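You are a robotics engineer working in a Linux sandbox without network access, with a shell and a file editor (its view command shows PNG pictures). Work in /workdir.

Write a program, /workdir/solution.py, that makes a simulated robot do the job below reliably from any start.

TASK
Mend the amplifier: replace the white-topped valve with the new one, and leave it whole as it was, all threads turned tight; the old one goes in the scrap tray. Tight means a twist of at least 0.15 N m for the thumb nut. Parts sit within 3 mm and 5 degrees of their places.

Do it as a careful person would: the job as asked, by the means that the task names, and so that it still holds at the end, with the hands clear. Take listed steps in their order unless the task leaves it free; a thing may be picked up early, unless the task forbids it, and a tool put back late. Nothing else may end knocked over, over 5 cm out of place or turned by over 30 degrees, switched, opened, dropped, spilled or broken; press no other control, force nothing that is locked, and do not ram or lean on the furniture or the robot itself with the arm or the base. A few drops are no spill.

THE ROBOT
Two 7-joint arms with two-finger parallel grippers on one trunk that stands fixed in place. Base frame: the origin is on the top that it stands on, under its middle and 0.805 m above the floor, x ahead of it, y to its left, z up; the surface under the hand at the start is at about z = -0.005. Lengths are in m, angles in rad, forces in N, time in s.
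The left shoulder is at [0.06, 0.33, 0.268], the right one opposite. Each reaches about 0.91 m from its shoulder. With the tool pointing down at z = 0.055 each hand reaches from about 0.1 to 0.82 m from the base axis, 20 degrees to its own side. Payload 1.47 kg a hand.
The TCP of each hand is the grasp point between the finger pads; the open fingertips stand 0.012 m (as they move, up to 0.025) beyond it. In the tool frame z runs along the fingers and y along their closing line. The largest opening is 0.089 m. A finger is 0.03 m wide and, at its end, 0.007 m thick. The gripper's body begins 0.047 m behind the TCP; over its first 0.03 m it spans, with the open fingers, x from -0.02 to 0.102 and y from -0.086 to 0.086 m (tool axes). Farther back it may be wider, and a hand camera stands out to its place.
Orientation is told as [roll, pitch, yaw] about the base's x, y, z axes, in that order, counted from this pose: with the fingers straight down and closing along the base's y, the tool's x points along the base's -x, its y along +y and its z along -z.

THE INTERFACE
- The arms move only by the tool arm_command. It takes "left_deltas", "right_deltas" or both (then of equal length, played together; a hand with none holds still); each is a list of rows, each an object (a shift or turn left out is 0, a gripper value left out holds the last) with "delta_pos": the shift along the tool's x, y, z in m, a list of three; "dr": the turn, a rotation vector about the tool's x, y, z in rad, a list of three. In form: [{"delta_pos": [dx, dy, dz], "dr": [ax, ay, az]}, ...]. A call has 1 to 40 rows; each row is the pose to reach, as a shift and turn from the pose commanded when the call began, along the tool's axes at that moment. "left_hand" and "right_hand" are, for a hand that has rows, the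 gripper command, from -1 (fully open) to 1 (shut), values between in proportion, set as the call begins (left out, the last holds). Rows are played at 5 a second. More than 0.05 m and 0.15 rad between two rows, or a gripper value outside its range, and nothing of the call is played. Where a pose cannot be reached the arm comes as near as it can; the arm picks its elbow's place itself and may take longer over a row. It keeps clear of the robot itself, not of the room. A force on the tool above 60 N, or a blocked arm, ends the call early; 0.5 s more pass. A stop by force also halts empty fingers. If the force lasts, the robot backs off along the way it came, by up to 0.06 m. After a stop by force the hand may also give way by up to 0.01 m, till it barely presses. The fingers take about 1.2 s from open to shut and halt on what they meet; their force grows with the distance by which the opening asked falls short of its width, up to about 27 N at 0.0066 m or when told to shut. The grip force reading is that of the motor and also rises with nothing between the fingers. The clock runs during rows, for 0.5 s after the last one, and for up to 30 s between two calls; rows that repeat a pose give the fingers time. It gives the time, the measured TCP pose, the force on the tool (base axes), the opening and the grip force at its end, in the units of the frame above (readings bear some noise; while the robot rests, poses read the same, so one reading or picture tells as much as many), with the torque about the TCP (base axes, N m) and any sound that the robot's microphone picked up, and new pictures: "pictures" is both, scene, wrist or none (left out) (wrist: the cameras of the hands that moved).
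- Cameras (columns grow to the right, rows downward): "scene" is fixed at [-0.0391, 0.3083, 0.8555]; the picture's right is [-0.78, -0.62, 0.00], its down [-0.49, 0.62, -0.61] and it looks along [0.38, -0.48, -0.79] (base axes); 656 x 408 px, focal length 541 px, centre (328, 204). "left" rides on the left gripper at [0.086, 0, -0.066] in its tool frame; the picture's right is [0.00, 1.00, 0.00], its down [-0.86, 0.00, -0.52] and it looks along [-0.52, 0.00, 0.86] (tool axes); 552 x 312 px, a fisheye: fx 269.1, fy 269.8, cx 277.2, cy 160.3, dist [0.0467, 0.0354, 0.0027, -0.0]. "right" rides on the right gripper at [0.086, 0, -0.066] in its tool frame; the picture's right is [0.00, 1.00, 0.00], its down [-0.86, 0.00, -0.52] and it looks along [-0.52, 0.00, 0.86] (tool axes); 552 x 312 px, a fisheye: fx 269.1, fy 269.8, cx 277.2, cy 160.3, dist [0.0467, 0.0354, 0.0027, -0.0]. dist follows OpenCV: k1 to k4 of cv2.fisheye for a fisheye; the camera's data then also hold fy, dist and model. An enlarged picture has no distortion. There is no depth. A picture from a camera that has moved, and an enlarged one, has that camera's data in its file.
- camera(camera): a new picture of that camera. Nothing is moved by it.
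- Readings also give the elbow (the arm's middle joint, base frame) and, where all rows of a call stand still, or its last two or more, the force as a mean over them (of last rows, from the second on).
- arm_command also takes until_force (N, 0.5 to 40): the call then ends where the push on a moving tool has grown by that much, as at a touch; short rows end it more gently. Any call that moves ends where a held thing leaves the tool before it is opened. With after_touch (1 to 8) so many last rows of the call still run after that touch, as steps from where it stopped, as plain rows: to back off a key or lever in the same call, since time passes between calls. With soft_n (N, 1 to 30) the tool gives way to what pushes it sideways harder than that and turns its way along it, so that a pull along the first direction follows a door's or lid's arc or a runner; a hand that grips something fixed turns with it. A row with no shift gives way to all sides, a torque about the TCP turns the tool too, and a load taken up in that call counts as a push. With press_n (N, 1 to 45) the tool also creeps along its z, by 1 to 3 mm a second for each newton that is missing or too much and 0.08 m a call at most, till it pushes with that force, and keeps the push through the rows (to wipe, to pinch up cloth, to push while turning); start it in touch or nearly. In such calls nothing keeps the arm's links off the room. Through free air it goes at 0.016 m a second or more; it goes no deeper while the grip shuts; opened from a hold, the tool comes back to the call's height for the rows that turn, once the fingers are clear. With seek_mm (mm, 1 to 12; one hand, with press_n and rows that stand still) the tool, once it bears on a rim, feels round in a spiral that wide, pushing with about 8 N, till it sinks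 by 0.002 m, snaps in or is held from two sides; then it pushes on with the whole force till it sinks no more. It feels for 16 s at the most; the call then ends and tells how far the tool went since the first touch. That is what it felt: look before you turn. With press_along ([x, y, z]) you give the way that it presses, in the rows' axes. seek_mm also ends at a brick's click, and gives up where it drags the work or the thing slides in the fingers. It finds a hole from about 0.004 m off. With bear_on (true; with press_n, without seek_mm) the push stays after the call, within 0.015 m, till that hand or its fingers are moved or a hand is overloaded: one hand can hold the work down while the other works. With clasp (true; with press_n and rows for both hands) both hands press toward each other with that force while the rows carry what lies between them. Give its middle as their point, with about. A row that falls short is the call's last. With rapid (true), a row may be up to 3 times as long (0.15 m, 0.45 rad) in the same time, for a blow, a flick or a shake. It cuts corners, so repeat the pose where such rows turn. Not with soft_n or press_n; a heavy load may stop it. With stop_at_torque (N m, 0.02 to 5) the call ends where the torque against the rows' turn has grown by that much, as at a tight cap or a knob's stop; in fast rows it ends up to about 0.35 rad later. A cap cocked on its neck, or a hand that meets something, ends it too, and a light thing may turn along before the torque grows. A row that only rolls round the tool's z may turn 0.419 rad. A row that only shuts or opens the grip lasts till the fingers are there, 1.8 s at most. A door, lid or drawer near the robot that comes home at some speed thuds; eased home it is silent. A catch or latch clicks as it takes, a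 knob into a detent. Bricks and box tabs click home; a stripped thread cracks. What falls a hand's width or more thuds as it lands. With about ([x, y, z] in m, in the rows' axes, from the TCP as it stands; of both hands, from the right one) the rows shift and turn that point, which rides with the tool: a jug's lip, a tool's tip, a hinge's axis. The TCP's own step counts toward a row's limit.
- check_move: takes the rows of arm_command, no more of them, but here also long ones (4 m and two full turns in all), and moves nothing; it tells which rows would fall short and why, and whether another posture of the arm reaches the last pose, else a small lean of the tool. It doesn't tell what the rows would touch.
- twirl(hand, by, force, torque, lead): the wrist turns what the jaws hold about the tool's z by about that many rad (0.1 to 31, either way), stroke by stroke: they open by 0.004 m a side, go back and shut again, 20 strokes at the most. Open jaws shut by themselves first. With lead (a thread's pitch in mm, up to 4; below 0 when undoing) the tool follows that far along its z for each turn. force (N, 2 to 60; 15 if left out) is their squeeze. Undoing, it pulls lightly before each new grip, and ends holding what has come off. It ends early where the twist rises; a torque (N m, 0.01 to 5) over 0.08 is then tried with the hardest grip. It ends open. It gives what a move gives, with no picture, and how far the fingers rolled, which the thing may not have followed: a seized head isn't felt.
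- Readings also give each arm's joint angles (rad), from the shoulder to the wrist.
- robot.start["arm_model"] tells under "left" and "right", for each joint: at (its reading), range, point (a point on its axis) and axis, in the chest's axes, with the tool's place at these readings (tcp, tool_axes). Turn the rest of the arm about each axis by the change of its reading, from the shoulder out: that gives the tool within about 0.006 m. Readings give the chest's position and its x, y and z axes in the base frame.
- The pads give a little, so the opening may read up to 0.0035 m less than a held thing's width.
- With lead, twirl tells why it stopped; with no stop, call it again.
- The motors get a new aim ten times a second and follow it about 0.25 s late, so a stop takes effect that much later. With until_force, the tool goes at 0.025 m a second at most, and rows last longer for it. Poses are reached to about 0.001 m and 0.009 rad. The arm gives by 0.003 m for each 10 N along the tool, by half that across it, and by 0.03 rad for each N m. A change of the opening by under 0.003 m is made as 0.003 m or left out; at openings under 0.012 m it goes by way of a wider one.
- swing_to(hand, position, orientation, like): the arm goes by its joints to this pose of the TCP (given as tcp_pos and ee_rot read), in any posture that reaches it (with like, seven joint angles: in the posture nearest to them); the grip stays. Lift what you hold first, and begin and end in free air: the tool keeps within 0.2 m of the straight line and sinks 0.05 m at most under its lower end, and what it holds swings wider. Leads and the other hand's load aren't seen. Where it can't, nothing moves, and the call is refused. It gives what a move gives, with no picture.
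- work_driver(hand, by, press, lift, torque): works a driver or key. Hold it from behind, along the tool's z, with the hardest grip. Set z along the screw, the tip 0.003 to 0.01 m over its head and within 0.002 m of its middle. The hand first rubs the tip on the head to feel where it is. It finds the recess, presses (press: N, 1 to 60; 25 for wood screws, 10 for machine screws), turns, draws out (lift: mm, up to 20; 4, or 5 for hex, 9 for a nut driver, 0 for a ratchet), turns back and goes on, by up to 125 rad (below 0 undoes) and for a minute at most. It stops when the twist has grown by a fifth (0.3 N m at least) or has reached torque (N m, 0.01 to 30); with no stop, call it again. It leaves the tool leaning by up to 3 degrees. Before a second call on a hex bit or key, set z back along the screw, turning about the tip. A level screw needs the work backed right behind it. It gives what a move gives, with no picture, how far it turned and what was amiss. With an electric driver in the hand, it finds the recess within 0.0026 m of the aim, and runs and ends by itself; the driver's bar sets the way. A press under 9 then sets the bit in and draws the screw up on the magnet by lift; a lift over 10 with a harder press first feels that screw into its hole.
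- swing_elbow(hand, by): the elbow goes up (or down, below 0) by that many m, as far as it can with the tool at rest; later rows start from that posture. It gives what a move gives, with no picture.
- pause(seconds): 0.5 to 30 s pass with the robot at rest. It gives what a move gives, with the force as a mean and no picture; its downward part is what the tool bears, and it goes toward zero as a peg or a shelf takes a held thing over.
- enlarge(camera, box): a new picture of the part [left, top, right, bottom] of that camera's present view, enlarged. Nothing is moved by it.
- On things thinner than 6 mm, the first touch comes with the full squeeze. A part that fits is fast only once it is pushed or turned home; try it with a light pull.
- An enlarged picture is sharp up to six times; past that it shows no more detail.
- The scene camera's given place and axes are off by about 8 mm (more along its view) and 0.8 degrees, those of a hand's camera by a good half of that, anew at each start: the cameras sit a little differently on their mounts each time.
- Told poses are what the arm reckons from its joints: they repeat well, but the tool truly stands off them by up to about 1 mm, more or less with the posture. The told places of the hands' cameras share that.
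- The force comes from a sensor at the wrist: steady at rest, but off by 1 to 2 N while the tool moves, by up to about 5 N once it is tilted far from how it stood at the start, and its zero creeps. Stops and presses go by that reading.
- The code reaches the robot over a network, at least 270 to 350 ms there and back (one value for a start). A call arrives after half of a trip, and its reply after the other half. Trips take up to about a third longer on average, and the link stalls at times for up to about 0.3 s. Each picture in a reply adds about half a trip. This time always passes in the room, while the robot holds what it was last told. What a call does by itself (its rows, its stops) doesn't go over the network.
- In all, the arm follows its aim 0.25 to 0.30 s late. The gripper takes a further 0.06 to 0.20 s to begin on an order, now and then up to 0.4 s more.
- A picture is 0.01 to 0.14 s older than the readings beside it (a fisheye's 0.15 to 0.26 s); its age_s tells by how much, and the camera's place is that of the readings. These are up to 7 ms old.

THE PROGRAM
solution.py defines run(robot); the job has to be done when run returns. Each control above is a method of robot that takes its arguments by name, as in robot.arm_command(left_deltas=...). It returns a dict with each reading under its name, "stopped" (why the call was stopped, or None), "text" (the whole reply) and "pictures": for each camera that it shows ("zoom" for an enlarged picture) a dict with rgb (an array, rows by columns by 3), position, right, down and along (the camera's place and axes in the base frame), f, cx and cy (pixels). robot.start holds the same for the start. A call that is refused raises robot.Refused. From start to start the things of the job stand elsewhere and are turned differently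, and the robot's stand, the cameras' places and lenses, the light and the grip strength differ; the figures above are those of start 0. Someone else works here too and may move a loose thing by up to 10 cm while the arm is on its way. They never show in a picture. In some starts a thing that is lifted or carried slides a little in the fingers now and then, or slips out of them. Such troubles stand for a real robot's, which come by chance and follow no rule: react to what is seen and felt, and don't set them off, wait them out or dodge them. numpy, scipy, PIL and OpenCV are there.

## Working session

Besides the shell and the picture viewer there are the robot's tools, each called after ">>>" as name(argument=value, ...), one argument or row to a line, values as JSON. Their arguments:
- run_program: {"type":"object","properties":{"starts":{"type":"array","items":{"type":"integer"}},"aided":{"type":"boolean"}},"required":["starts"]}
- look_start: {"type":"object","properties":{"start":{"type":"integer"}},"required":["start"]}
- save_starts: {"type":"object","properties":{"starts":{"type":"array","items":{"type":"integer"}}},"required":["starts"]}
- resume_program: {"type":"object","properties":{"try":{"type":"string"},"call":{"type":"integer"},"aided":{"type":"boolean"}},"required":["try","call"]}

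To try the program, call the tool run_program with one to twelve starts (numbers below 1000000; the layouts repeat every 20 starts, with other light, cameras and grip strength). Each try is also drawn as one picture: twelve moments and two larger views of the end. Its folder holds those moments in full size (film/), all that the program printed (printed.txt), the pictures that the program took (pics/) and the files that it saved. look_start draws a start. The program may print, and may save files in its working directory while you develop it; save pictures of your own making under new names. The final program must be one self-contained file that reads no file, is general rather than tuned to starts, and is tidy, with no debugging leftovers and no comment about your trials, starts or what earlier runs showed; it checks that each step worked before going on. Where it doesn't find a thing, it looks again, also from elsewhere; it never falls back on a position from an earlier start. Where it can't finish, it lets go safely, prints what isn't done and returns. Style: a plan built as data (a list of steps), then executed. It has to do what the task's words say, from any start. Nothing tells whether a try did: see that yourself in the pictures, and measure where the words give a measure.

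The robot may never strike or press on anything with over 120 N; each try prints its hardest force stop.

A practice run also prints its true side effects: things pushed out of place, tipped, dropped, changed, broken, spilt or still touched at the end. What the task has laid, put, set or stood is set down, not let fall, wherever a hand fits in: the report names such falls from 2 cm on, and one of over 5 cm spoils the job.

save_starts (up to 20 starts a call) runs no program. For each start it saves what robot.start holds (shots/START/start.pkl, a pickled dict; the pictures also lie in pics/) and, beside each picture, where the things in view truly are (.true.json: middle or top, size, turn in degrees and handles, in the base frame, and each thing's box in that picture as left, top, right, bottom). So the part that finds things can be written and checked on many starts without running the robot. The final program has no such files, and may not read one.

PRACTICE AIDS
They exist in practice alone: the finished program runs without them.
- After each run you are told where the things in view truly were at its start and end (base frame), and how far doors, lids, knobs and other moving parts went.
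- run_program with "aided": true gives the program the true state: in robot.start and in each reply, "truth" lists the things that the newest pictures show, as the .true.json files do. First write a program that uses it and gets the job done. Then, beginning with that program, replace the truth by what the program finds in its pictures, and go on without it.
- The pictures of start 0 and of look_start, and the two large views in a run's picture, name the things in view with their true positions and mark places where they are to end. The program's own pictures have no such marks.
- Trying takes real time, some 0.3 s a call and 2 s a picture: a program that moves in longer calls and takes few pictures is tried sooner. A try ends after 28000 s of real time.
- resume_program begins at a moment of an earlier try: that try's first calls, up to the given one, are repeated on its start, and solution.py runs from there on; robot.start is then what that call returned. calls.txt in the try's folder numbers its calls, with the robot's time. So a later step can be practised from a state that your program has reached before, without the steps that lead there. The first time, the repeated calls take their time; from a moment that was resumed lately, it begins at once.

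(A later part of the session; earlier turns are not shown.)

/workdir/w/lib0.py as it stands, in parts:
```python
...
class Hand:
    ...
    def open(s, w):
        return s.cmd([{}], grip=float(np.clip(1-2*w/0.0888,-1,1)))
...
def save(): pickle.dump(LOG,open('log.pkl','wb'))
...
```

```bash
cd /workdir && ls && ls w runs && cat w/lib0.py && cat w/e1.py && cat w/mont.py
```

```text
pics
runs
shots
solution.py
start0
w
runs:
002_start1
003_start1
004_start0
005_start0
006_start0
007_start0
008_start0
009_start0
010_start0
011_start0
012_start0
013_start21
013_start22
013_start24
013_start25
013_start27
013_start29
013_start33
013_start35
013_start37
013_start40

w:
a.png
b.png
e1.py
lib0.py
mont.py
truth.txt
import numpy as np, cv2, pickle, json
from scipy.spatial.transform import Rotation as Rot
np.set_printoptions(precision=4, suppress=True, linewidth=160)
DOWN = np.diag([-1.0, 1.0, -1.0])
def Rz(a): return Rot.from_rotvec([0,0,a]).as_matrix()
def Ry(a): return Rot.from_rotvec([0,a,0]).as_matrix()
def Rx(a): return Rot.from_rotvec([a,0,0]).as_matrix()
def down(yaw, lean=0.0): return Rz(yaw) @ Ry(lean) @ DOWN
LOG=[]
class Hand:
    def __init__(s, robot, side):
        s.robot, s.side = robot, side
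        s.take(robot.start)
    def take(s, r):
        s.r = r
        k=s.side
        if k+'_tcp_pos' in r:
            s.p = np.array(r[k+'_tcp_pos']); s.R = Rot.from_euler('xyz', r[k+'_ee_rot']).as_matrix() @ DOWN
            s.w = r[k+'_width']; s.f=np.array(r[k+'_ft_force']); s.t=np.array(r[k+'_ft_torque']); s.q=r.get(k+'_joint angles')
        return r
    def say(s, tag='', full=False):
        r=s.r
        known=('clock','left_','right_','chest','left joints allow','right joints allow','stops so far')
        extra=[l for l in r['text'].split('\n') if not l.startswith(known)]
        print(tag, s.side, 't',r.get('clock'),'p', s.p, 'rpy', r.get(s.side+'_ee_rot'), 'w', s.w, 'g',r.get(s.side+'_grip_force'),'f', s.f, 'tq', s.t, 'q',s.q, [e[:260] for e in extra])
        if full: print(r['text']); print(list(r.keys()))
    def cmd(s, rows, grip=None, **kw):
        kw[s.side+'_deltas']=rows
        if grip is not None: kw[s.side+'_hand']=float(grip)
        return s.take(s.robot.arm_command(**kw))
    @property
    def yaw(s):
        sg=1 if s.side=='left' else -1
        est=sg*(s.q[6]+np.pi)+np.arctan2(s.p[1]-sg*0.33,s.p[0]-0.06)
        q=Rot.from_matrix(s.R@DOWN).as_quat(); y=2*np.arctan2(q[2],q[3])
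        return est+(y-est+np.pi)%(2*np.pi)-np.pi
    def go(s, p=None, yaw=None, tilt=(0,0,0), step=0.04, turn=0.14, grip=None, hold=0, **kw):
        p = s.p if p is None else np.asarray(p,float); y0=s.yaw; yaw = y0 if yaw is None else yaw
        t0=Rot.from_matrix(s.R@DOWN@Rz(-y0)).as_rotvec(); t1=np.asarray(tilt,float); p0=s.p
        n=int(max(1,np.ceil(np.linalg.norm(p-p0)/step),np.ceil((abs(yaw-y0)+np.linalg.norm(t1-t0))/turn)))
        path=[(p0+(p-p0)*k/n, Rot.from_rotvec(t0+(t1-t0)*k/n).as_matrix()@Rz(y0+(yaw-y0)*k/n)@DOWN) for k in range(1,n+1)]
        path+=path[-1:]*hold
        pc,Rc=s.p,s.R
        m=40 if abs(yaw-y0)<2.5 else 20
        for i in range(0,len(path),m):
            part=path[i:i+m]
            s.cmd([{'delta_pos':(Rc.T@(a-pc)).tolist(),'dr':Rot.from_matrix(Rc.T@b).as_rotvec().tolist()} for a,b in part],grip,**kw)
            pc,Rc=part[-1]
            if 'out of reach' in s.r['text']:
                s.say('REACH'); raise RuntimeError('reach')
            if s.r['stopped']: break
        return s.r
    def open(s, w):
        return s.cmd([{}], grip=float(np.clip(1-2*w/0.0888,-1,1)))
    def pic(s, tag=''):
        r=s.robot.camera(camera=s.side); P=r['pictures'][s.side]
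        LOG.append(dict(tag=tag,side=s.side,p=s.p,R=s.R,pic=P,truth=r.get('truth'))); return P
    def zoom(s, box, tag=''):
        r=s.robot.enlarge(camera=s.side, box=[int(b) for b in box]); P=r['pictures']['zoom']
        LOG.append(dict(tag=tag,side=s.side,p=s.p,R=s.R,pic=P,box=box,truth=r.get('truth'))); return P
    def px(s, X):
        P=s.robot.start['pictures'].get(s.side) if 'pictures' in s.robot.start else None
        if P is None or 'dist' not in P:
            if not hasattr(s,'P0'): s.P0=s.pic()
            P=s.P0
        c=s.R.T@(np.asarray(X)-s.p)-np.array([0.086,0,-0.066])
        v=np.array([[0,1,0],[-.856,0,-.517],[-.517,0,.856]])@c
        r=np.hypot(v[0],v[1]); th=np.arctan2(r,v[2]); k=P['dist']
        td=th*(1+k[0]*th**2+k[1]*th**4+k[2]*th**6+k[3]*th**8)
        return np.array([P['cx']+P['f']*td*v[0]/r, P['cy']+P['fy']*td*v[1]/r])
    def zoomat(s, X, k=4, tag=''):
        u,v=s.px(X); w=276/k
        u=np.clip(u,w,552-w); v=np.clip(v,8,304); h=min(w*0.5,v,312-v)
        return s.zoom([u-w,v-h,u+w,v+h],tag)
def scene_zoom(robot,X,k=5):
    P=robot.start.get('pictures',{}).get('scene')
    if P is None:
        P=robot.camera(camera='scene')['pictures']['scene']; robot.start.setdefault('pictures',{})['scene']=P
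    d=np.asarray(X)-P['position']; z=d@P['along']
    u=P['cx']+P['f']*(d@P['right'])/z; v=P['cy']+P['f']*(d@P['down'])/z
    w,h=328/k,204/k
    u=np.clip(u,w,656-w); v=np.clip(v,h,408-h)
    return robot.enlarge(camera='scene',box=[int(u-w),int(v-h),int(u+w),int(v+h)])
def save(): pickle.dump(LOG,open('log.pkl','wb'))
def tr(robot,names,cam='scene'):
    t=robot.camera(camera=cam).get('truth') or []
    out=[x for x in t if any(n in x['name'] for n in names)]
    for x in out: print('   T',x['name'],x.get('centre'),x.get('size'),x.get('yaw'),x.get('tilt'),x.get('foot_top_z'))
    return out

import time, traceback
class Guard:
    def __init__(s,robot,calls=400,secs=1200):
        s._r=robot; s._n=calls; s._t=time.time()+secs; s.start=robot.start; s.Refused=robot.Refused
    def __getattr__(s,name):
        s._n-=1
        if s._n<0 or time.time()>s._t: raise SystemError('budget')
        return getattr(s._r,name)
def run(robot):
    t=time.time()
    try: main(Guard(robot))
    except Exception: print(traceback.format_exc())
    save(); print('wall',time.time()-t)
def settle(L,p,yaw,tilt=(0,0,0),tol=0.00035,n=4):
    p=np.asarray(p,float); R=Rot.from_rotvec(tilt).as_matrix()@Rz(yaw)@DOWN
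    L.go(p,yaw,tilt,hold=2,step=0.02); es=[]
    for i in range(n+1):
        e=p-L.p; w=Rot.from_matrix(L.R.T@R).as_rotvec(); es.append((np.round(e*1000,1).tolist(),np.round(w*1000).tolist()))
        if np.hypot(*e[:2])<tol or i==n: break
        L.cmd([{'delta_pos':(0.6*L.R.T@e).tolist(),'dr':(0.6*w).tolist()}]*2)

def main(robot):
    L,Rr=Hand(robot,'left'),Hand(robot,'right'); H=np.pi/2
    Rr.go([0.25,-0.56,0.40],-1.2); Rr.say()
    L.go([0.22,0.03,0.34],0); L.say()
    L.pic('over'); T=LOG[-1]['truth']
    for y in (-0.17,0.06,0.3): L.zoomat([0.3,y,0.02],2.5,'overz')
    nuts=sorted([np.array(t['centre'])+[0,0,0.0065] for t in T if t['name']=='thumb nut'],key=lambda c:-c[1])
    v=np.array([t['centre'] for t in T if t['name']=='new valve'][0])
    A,B=nuts
    def view(X,yaw,dx,dy,h,tag):
        L.go(X+Rz(yaw)@np.array([dx,dy,h]),yaw,hold=2,turn=0.14); d=np.linalg.norm([0.086-dx,dy,h+0.066])
        L.zoomat(X,min(6,d/0.022),tag); print(tag,L.q)
    view(A,0.3,0,0,0.16,'A'); L.zoomat(B,6,'B')
    for y in (0.3,H,np.pi,3*H): view(A,y,0,0,0.045,'A')
    view(A,np.pi,0.03,0.0,0.13,'A'); L.zoomat(B,6,'B')
    view(A,H,0.08,0,0.045,'A')
    view(B,H,0.08,0,0.045,'B'); L.zoomat(A,6,'A')
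    view(B,H,0,0,0.045,'B')
    L.open(0); L.cmd([{'delta_pos':[0,0,0.0015*k]} for k in range(1,20)],until_force=3); L.say('touch')
    L.cmd([{'delta_pos':[0,0,0.0012]}]*3); L.say('touch')
    LOG.append(dict(tag='touch',p=L.p))
    L.go(L.p+[0,0,0.05],H,grip=-1); L.go([v[0],v[1]+0.06,0.22],H,hold=2); L.zoomat(v,5,'valve')
import sys
from PIL import Image
def mont(files,out,cols=2,scale=1):
    ims=[Image.open(f).convert('RGB') for f in files]
    ims=[i.resize((int(i.width*scale),int(i.height*scale)),Image.LANCZOS) for i in ims]
    w=max(i.width for i in ims);h=max(i.height for i in ims)
    rows=(len(ims)+cols-1)//cols
    M=Image.new('RGB',(w*cols,h*rows))
    for k,i in enumerate(ims): M.paste(i,((k%cols)*w,(k//cols)*h))
    M.save(out)
if __name__=='__main__':
    mont(sys.argv[4:],sys.argv[1],int(sys.argv[2]),float(sys.argv[3]))
```

```bash
cd /workdir && head -c 6000 w/truth.txt; ls runs/013_start21; ls runs/013_start21/pics; cat shots/0/pics/*scene*.true.json | head -c 3000
```

```text
--- 0
   amplifier [0.339, 0.062, 0.076] [0.25, 0.14, 0.145] -90.0 0 [0.004, 0.149]
   amplifier board [0.293, 0.052, 0.009] [0.74, 0.26, 0.029] -90.0 0 [-0.005, 0.024]
   amplifier leaflet [0.543, -0.048, 0.138] [0.42, 0.145, 0.287] -94.0 0 [-0.005, 0.282]
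   bench tuner switch [0.518, 0.335, 0.039] None None None None
   fret file [0.563, 0.024, 0.482] [0.2, 0.022, 0.021] -83.0 3 [0.466, 0.499]
   guitar slide [0.575, 0.181, 0.505] [0.025, 0.025, 0.06] -91.0 0 [0.475, 0.535]
   mains valve [0.308, 0.018, 0.08] [0.021, 0.021, 0.065] -90.0 0 [0.048, 0.113]
   new valve [0.182, 0.006, 0.014] [0.021, 0.021, 0.07] -73.0 90 [0.001, 0.027]
   preamp valve [0.309, 0.106, 0.076] [0.021, 0.021, 0.056] -90.0 0 [0.048, 0.104]
   scrap tray [0.266, -0.227, 0.008] [0.1, 0.09] 77.0 None None
   scrap tray [0.266, -0.227, 0.016] [0.11, 0.1, 0.025] 77.0 0 [0.004, 0.029]
   thumb nut [0.308, -0.02, 0.144] [0.023, 0.023, 0.013] -90.0 0 [0.138, 0.151]
   thumb nut [0.309, 0.144, 0.145] [0.023, 0.023, 0.013] 70.0 0 [0.138, 0.151]
   valve cage [0.309, 0.062, 0.092] [0.194, 0.054, 0.091] -90.0 0 [0.047, 0.138]
   white-topped valve [0.309, 0.062, 0.083] [0.021, 0.021, 0.07] -90.0 0 [0.048, 0.118]
--- 1
   amplifier [0.365, 0.02, 0.077] [0.25, 0.14, 0.145] -96.0 0 [0.004, 0.149]
   amplifier board [0.319, 0.016, 0.01] [0.74, 0.26, 0.029] -96.0 0 [-0.005, 0.024]
   amplifier leaflet [0.55, -0.135, 0.139] [0.42, 0.145, 0.287] -103.0 0 [-0.005, 0.282]
   bench tuner switch [0.572, 0.274, 0.04] None None None None
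   fret rubber [0.541, -0.271, 0.488] [0.07, 0.03, 0.025] -93.0 0 [0.475, 0.5]
   mains valve [0.33, -0.02, 0.081] [0.021, 0.021, 0.065] -96.0 0 [0.049, 0.114]
   new valve [0.298, -0.14, 0.015] [0.021, 0.021, 0.07] 52.0 90 [0.002, 0.027]
   open wax tin [0.38, -0.424, 0.005] [0.11, 0.107, 0.02] -96.0 0 [-0.005, 0.015]
   polishing cloth [0.548, -0.43, -0.001] None None None None
   preamp valve [0.34, 0.068, 0.077] [0.021, 0.021, 0.056] -96.0 0 [0.049, 0.105]
   scrap tray [0.316, -0.281, 0.008] [0.1, 0.09] -96.0 None None
   scrap tray [0.316, -0.281, 0.017] [0.11, 0.1, 0.025] -96.0 0 [0.004, 0.029]
   thumb nut [0.326, -0.058, 0.145] [0.023, 0.023, 0.013] -96.0 0 [0.138, 0.151]
   thumb nut [0.344, 0.105, 0.145] [0.023, 0.023, 0.013] -96.0 0 [0.138, 0.151]
   valve cage [0.335, 0.024, 0.093] [0.194, 0.054, 0.091] -96.0 0 [0.047, 0.138]
   white-topped valve [0.335, 0.024, 0.084] [0.021, 0.021, 0.07] -96.0 0 [0.049, 0.119]
--- 2
   amplifier [0.329, 0.121, 0.076] [0.25, 0.14, 0.145] -92.0 0 [0.004, 0.149]
   amplifier board [0.284, 0.112, 0.009] [0.74, 0.26, 0.029] -92.0 0 [-0.005, 0.024]
   amplifier leaflet [0.528, 0.008, 0.138] [0.42, 0.145, 0.287] -96.0 0 [-0.005, 0.281]
   battery tester test button [0.541, 0.537, 0.036] None None None None
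   bench tuner switch [0.514, 0.391, 0.039] None None None None
   new valve [0.318, -0.04, 0.014] [0.021, 0.021, 0.07] 82.0 90 [0.003, 0.025]
   open wax tin [0.383, -0.321, 0.005] [0.11, 0.107, 0.02] -92.0 0 [-0.005, 0.015]
   scrap tray [0.234, -0.164, 0.008] [0.1, 0.09] -94.0 None None
   scrap tray [0.234, -0.164, 0.016] [0.11, 0.1, 0.025] -94.0 0 [0.004, 0.029]
   thumb nut [0.297, 0.04, 0.145] [0.023, 0.023, 0.013] 117.0 0 [0.139, 0.152]
   thumb nut [0.302, 0.204, 0.144] [0.023, 0.023, 0.013] -92.0 0 [0.137, 0.15]
   valve cage [0.299, 0.122, 0.092] [0.194, 0.054, 0.091] -92.0 0 [0.047, 0.137]
--- 3
   amplifier [0.387, 0.124, 0.074] [0.25, 0.14, 0.145] -93.0 0 [0.002, 0.147]
   amplifier board [0.342, 0.116, 0.007] [0.74, 0.26, 0.029] -93.0 0 [-0.007, 0.022]
   amplifier leaflet [0.597, -0.001, 0.136] [0.42, 0.145, 0.287] -100.0 0 [-0.007, 0.28]
   felt polishing block [0.268, -0.31, 0.011] [0.065, 0.045, 0.036] -93.0 0 [-0.007, 0.029]
   fret rubber [0.591, -0.223, 0.485] [0.07, 0.03, 0.025] -74.0 0 [0.473, 0.498]
   mains valve [0.355, 0.082, 0.078] [0.021, 0.021, 0.065] -93.0 0 [0.046, 0.111]
   new valve [0.215, -0.069, 0.012] [0.021, 0.021, 0.07] -8.0 90 [0.001, 0.023]
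   open wax tin [0.428, -0.319, 0.003] [0.11, 0.107, 0.02] -93.0 0 [-0.007, 0.013]
   preamp valve [0.359, 0.17, 0.074] [0.021, 0.021, 0.056] -93.0 0 [0.046, 0.102]
   punch stand [0.67, -0.231, 0.499] [0.17, 0.06, 0.052] 83.0 0 [0.473, 0.525]
   scrap tray [0.356, -0.18, 0.006] [0.1, 0.09] -93.0 None None
   scrap tray [0.356, -0.18, 0.014] [0.11, 0.1, 0.025] -93.0 0 [0.002, 0.027]
   thumb nut [0.353, 0.044, 0.144] [0.023, 0.023, 0.013] 177.0 0 [0.137, 0.15]
   thumb nut [0.362, 0.208, 0.143] [0.023, 0.023, 0.013] 1.0 0 [0.137, 0.15]
   valve cage [0.357, 0.126, 0.09] [0.194, 0.054, 0.091] -93.0 0 [0.045, 0.136]
   white-topped valve [0.357, 0.126, 0.081] [0.021, 0.021, 0.07] -93.0 0 [0.046, 0.116]
--- 4
   fret file [0.567, 0.052, 0.481] [0.2, 0.022, 0.021] -89.0 3 [0.465, 0.497]
   fret rubber [0.534, -0.209, 0.486] [0.07, 0.03, 0.025] -98.0 0 [0.473, 0.498]
   guitar slide [0.606, 0.237, 0.503] [0.025, 0.025, 0.06] -97.0 0 [0.473, 0.533]
   guitar slide [0.612, 0.295, 0.503] [0.025, 0.025, 0.06] -94.0 0 [0.473, 0.533]
   guitar slide [0.616, 0.357, 0.503] [0.025, 0.025, 0.06] -93.0 0 [0.473, 0.533]
   guitar slide [0.666, 0.231, 0.503] [0.025, 0.025, 0.06] -97.0 0 [0.473, 0.533]
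   guitar slide [0.678, 0.35, 0.503] [0.025, 0.025, 0.06] -98.0 0 [0.473, 0.533]
   mains valve [0.324, 0.102, 0.079] [0.021, 0.021, 0.065] -96.0 0 [0.047, 0.112]
   new valve [0.211, 0.003, 0.013] [0.021, 0.021, 0.07] 55.0 90 [0.002, 0.024]
   preamp valve [0.333, 0.189, 0.075] [0.021, 0.021, 0.056] -96.0 0 [0.047, 0.103]
   punch stand [0.61, -0.195, 0.499] [0.17, 0.06, 0.052] 89.0 0 [0.473, 0.525]
   scrap tray [0.311, -0.159, 0.006] [0.1, 0.09] -96.0 None None
   thumb nut [0.32, 0.064, 0.143] [0.023, 0.023, 0.013] 22.0 0 [0.137, 0.15]
   thumb nut [0.337, 0.227, 0.144] [0.023, 0.023, 0.013] -72.0 0 [0.137, 0.15]
   valve cage [0.329, 0.146, 0.091] [0.194, 0.054, 0.091] -96.0 0 [0.045, 0.136]
   white-topped valve [0.329, 0.146, 0.082] [0.021, 0.021, 0.07] -96.0 0 [0.047, 0.117]
--- 5
--- 6
   ampcalls.txt
film
film.png
log.pkl
pics
printed.txt
solution.py
000_left.json
000_left.png
000_right.json
000_right.png
000_scene.json
000_scene.png
004_left.json
004_left.png
005_zoom.json
005_zoom.png
006_zoom.json
006_zoom.png
007_zoom.json
007_zoom.png
009_zoom.json
009_zoom.png
010_zoom.json
010_zoom.png
013_zoom.json
013_zoom.png
015_zoom.json
015_zoom.png
018_zoom.json
018_zoom.png
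020_zoom.json
020_zoom.png
023_zoom.json
023_zoom.png
024_zoom.json
024_zoom.png
026_zoom.json
026_zoom.png
029_zoom.json
029_zoom.png
030_zoom.json
030_zoom.png
032_zoom.json
032_zoom.png
040_zoom.json
040_zoom.png
{"time_s": 0.0, "things": [{"name": "valve cage", "centre": [0.309, 0.062, 0.092], "size": [0.194, 0.054, 0.091], "yaw": -90.0, "tilt": 0, "foot_top_z": [0.047, 0.138], "box": [199, 232, 314, 362]}, {"name": "preamp valve", "centre": [0.309, 0.106, 0.076], "size": [0.021, 0.021, 0.056], "yaw": -90.0, "tilt": 0, "foot_top_z": [0.048, 0.104], "box": [240, 322, 250, 331]}, {"name": "mains valve", "centre": [0.308, 0.018, 0.08], "size": [0.021, 0.021, 0.065], "yaw": -90.0, "tilt": 0, "foot_top_z": [0.048, 0.113], "box": [278, 283, 287, 293]}, {"name": "new valve", "centre": [0.182, 0.006, 0.014], "size": [0.021, 0.021, 0.07], "yaw": -73.0, "tilt": 90, "foot_top_z": [0.001, 0.027], "box": [324, 326, 362, 348]}, {"name": "thumb nut", "centre": [0.309, 0.144, 0.145], "size": [0.023, 0.023, 0.013], "yaw": 70.0, "tilt": 0, "foot_top_z": [0.138, 0.151], "box": [208, 308, 226, 326]}, {"name": "thumb nut", "centre": [0.308, -0.02, 0.144], "size": [0.023, 0.023, 0.013], "yaw": -90.0, "tilt": 0, "foot_top_z": [0.138, 0.151], "box": [285, 236, 301, 252]}, {"name": "white-topped valve", "centre": [0.309, 0.062, 0.083], "size": [0.021, 0.021, 0.07], "yaw": -90.0, "tilt": 0, "foot_top_z": [0.048, 0.118], "box": [261, 301, 270, 312]}, {"name": "scrap tray", "top": [0.266, -0.227, 0.008], "size": [0.1, 0.09], "yaw": 77.0}, {"name": "fret file", "centre": [0.563, 0.024, 0.482], "size": [0.2, 0.022, 0.021], "yaw": -83.0, "tilt": 3, "foot_top_z": [0.466, 0.499], "box": [101, 0, 121, 10]}, {"name": "guitar slide", "centre": [0.575, 0.181, 0.505], "size": [0.025, 0.025, 0.06], "yaw":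 -91.0, "tilt": 0, "foot_top_z": [0.475, 0.535]}, {"name": "amplifier", "centre": [0.339, 0.062, 0.076], "size": [0.25, 0.14, 0.145], "yaw": -90.0, "tilt": 0, "foot_top_z": [0.004, 0.149], "box": [167, 228, 330, 389]}, {"name": "amplifier leaflet", "centre": [0.543, -0.048, 0.138], "size": [0.42, 0.145, 0.287], "yaw": -94.0, "tilt": 0, "foot_top_z": [-0.005, 0.282], "box": [57, 40, 318, 306]}, {"name": "amplifier board", "centre": [0.293, 0.052, 0.009], "size": [0.74, 0.26, 0.029], "yaw": -90.0, "tilt": 0, "foot_top_z": [-0.005, 0.024], "box": [89, 163, 455, 408]}, {"name": "scrap tray", "centre": [0.266, -0.227, 0.016], "size": [0.11, 0.1, 0.025], "yaw": 77.0, "tilt": 0, "foot_top_z": [0.004, 0.029], "box": [348, 190, 423, 256]}, {"name": "bench tuner switch", "centre": [0.518, 0.335, 0.039], "handles": [[0.512, 0.336, 0.037]], "moves": "turns", "axis": [0.01, 1.0, 0.0], "pivot": [0.533, 0.335, 0.047], "now": -0.0, "shut_open": [0.0, 50.0]}]}
```

```bash
cd /workdir && python3 w/mont.py w/a.png 3 1 $(for s in 21 22 24 25 27 29 33 35 37 40; do echo runs/013_start$s/pics/004_left.png; done)
```

```text
Traceback (most recent call last):
  File "/workdir/w/mont.py", line 12, in <module>
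    mont(sys.argv[4:],sys.argv[1],int(sys.argv[2]),float(sys.argv[3]))
    ~~~~^^^^^^^^^^^^^^^^^^^^^^^^^^^^^^^^^^^^^^^^^^^^^^^^^^^^^^^^^^^^^^
  File "/workdir/w/mont.py", line 4, in mont
    ims=[Image.open(f).convert('RGB') for f in files]
         ~~~~~~~~~~^^^
FileNotFoundError: [Errno 2] No such file or directory: 'runs/013_start29/pics/004_left.png'
```

View /workdir/w/a.png

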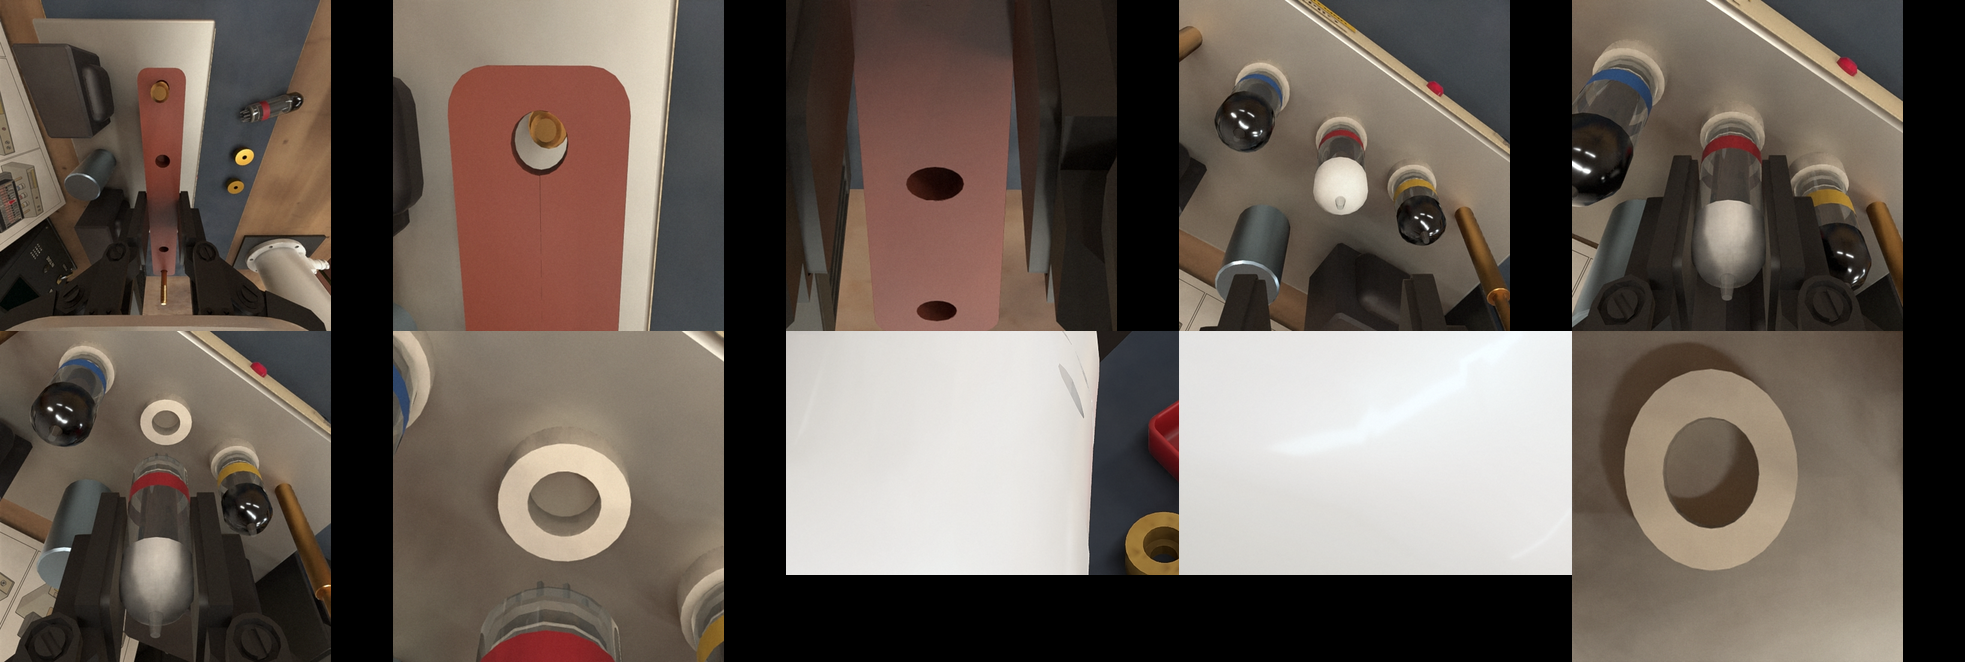

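```bash
cd /workdir && cat > w/data.py <<'E'
import pickle, numpy as np, cv2
from PIL import Image
np.set_printoptions(precision=4, suppress=True, linewidth=170)
S13=(21,22,24,25,27,29,33,35,37,40)
def log(run): return pickle.load(open(f'/workdir/runs/{run}/log.pkl','rb'))
def sheet(ims,out,cols,scale=1):
    ims=[Image.fromarray(np.ascontiguousarray(i if i.ndim==3 else np.dstack([i]*3)).astype(np.uint8)) for i in ims]
    ims=[i.resize((int(i.width*scale),int(i.height*scale)),Image.LANCZOS) for i in ims]
    w=max(i.width for i in ims);h=max(i.height for i in ims)
    rows=(len(ims)+cols-1)//cols
    M=Image.new('RGB',(w*cols,h*rows))
    for k,i in enumerate(ims): M.paste(i,((k%cols)*w,(k//cols)*h))
    M.save(out)
E
cd w && python3 -c "
from data import *
ims=[]
for s in S13:
    L=log(f'013_start{s}')
    ims.append(L[0]['pic']['rgb'])
    if s==21:
        for e in L: print(e['tag'], e.get('box'), {k:v for k,v in e.get('pic',{}).items() if k in ('f','cx','cy','age_s')})
        print(L[0]['pic'].keys())
sheet(ims,'a.png',3)
"
```

```text
over None {'f': 269.1, 'cx': 277.2, 'cy': 160.3, 'age_s': 0.208}
overz [np.float64(44.85536587158512), np.float64(70.0456557000765), np.float64(265.6553658715851), np.float64(180.4456557000765)] {'f': 512.0, 'cx': 575.1, 'cy': 363.5, 'age_s': 0.188}
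overz [np.float64(185.6854744217176), np.float64(67.84865795664193), np.float64(406.48547442171764), np.float64(178.24865795664192)] {'f': 615.1, 'cx': 225.6, 'cy': 371.9, 'age_s': 0.191}
overz [np.float64(323.84001941934105), np.float64(71.1903483098459), np.float64(544.640019419341), np.float64(181.59034830984592)] {'f': 455.3, 'cx': -78.5, 'cy': 357.4, 'age_s': 0.194}
A [np.float64(231.485461509181), np.float64(88.44532496217889), np.float64(323.485461509181), np.float64(134.4453249621789)] {'f': 1568.8, 'cx': 276.8, 'cy': 569.1, 'age_s': 0.191}
B [np.float64(63.831913748780266), np.float64(25.54689321499977), np.float64(155.83191374878027), np.float64(71.54689321499977)] {'f': 1019.3, 'cx': 1059.3, 'cy': 794.5, 'age_s': 0.204}
A [np.float64(230.27006279303868), np.float64(170.5984033094645), np.float64(322.2700627930387), np.float64(216.5984033094645)] {'f': 1581.0, 'cx': 283.3, 'cy': 80.6, 'age_s': 0.202}
A [np.float64(231.94432463467473), np.float64(169.83217421121242), np.float64(323.94432463467473), np.float64(215.83217421121242)] {'f': 1581.0, 'cx': 276.8, 'cy': 86.7, 'age_s': 0.208}
A [np.float64(231.79126301786863), np.float64(168.34385295197453), np.float64(323.79126301786863), np.float64(214.34385295197453)] {'f': 1583.0, 'cx': 277.2, 'cy': 92.5, 'age_s': 0.204}
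A [np.float64(230.8169563215685), np.float64(169.75657125006393), np.float64(322.8169563215685), np.float64(215.75657125006393)] {'f': 1581.0, 'cx': 283.3, 'cy': 86.7, 'age_s': 0.177}
A [np.float64(230.49622536528386), np.float64(65.18996334177272), np.float64(322.49622536528386), np.float64(111.18996334177272)] {'f': 1545.1, 'cx': 283.1, 'cy': 703.9, 'age_s': 0.206}
B [np.float64(414.70841705227195), np.float64(94.11495280004523), np.float64(506.70841705227195), np.float64(140.11495280004522)] {'f': 1049.9, 'cx': -576.8, 'cy': 481.6, 'age_s': 0.186}
A [np.float64(221.46073606438947), np.float64(0.062131255824890985), np.float64(330.7066582867504), np.float64(54.68509236700534)] {'f': 1213.1, 'cx': 284.5, 'cy': 930.8, 'age_s': 0.181}
B [np.float64(222.6615244097184), np.float64(0.0), np.float64(331.9074466320793), np.float64(53.29958816622633)] {'f': 1214.3, 'cx': 279.3, 'cy': 933.7, 'age_s': 0.189}
A [np.float64(206.00013537603772), np.float64(258.74698235399103), np.float64(298.00013537603775), np.float64(304.74698235399103)] {'f': 1462.1, 'cx': 428.6, 'cy': -431.3, 'age_s': 0.192}
B [np.float64(231.39107328263395), np.float64(167.7228736568539), np.float64(323.39107328263395), np.float64(213.7228736568539)] {'f': 1583.0, 'cx': 277.2, 'cy': 98.6, 'age_s': 0.199}
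touch None {}
valve [np.float64(222.34346432045197), np.float64(11.635456272216054), np.float64(332.74346432045195), np.float64(66.83545627221605)] {'f': 1220.4, 'cx': 276.9, 'cy': 870.7, 'age_s': 0.178}
dict_keys(['position', 'right', 'down', 'along', 'f', 'cx', 'cy', 'fy', 'dist', 'model', 'age_s', 'rgb'])
```

View /workdir/w/a.png

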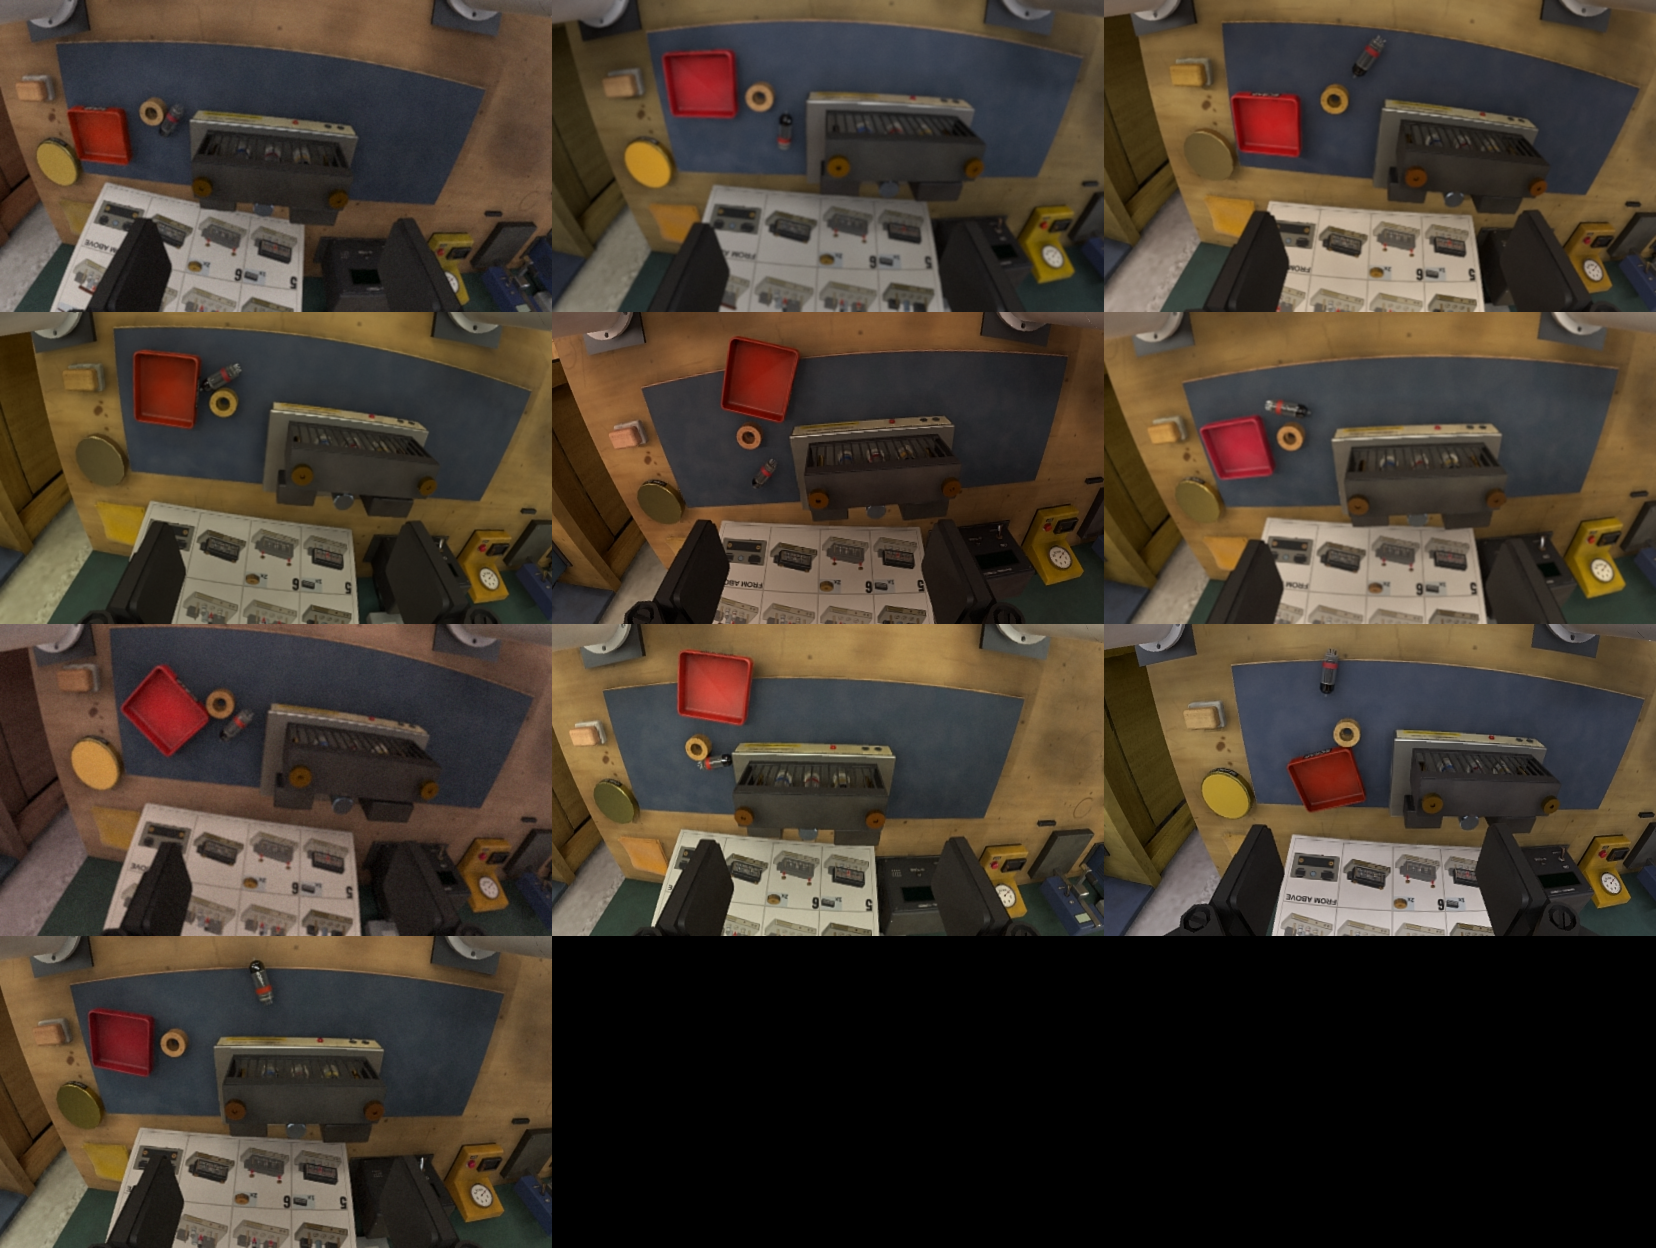

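```bash
cd /workdir/w && python3 -c "
from data import *
ims=[]
for s in (21,22,25,33,35,40):
    L=log(f'013_start{s}')
    for i in (4,5,6,7,8,9,10,12,14,17): ims.append(L[i]['pic']['rgb'])
sheet(ims,'a.png',10,0.36)
"
```

```text
(no output)
```

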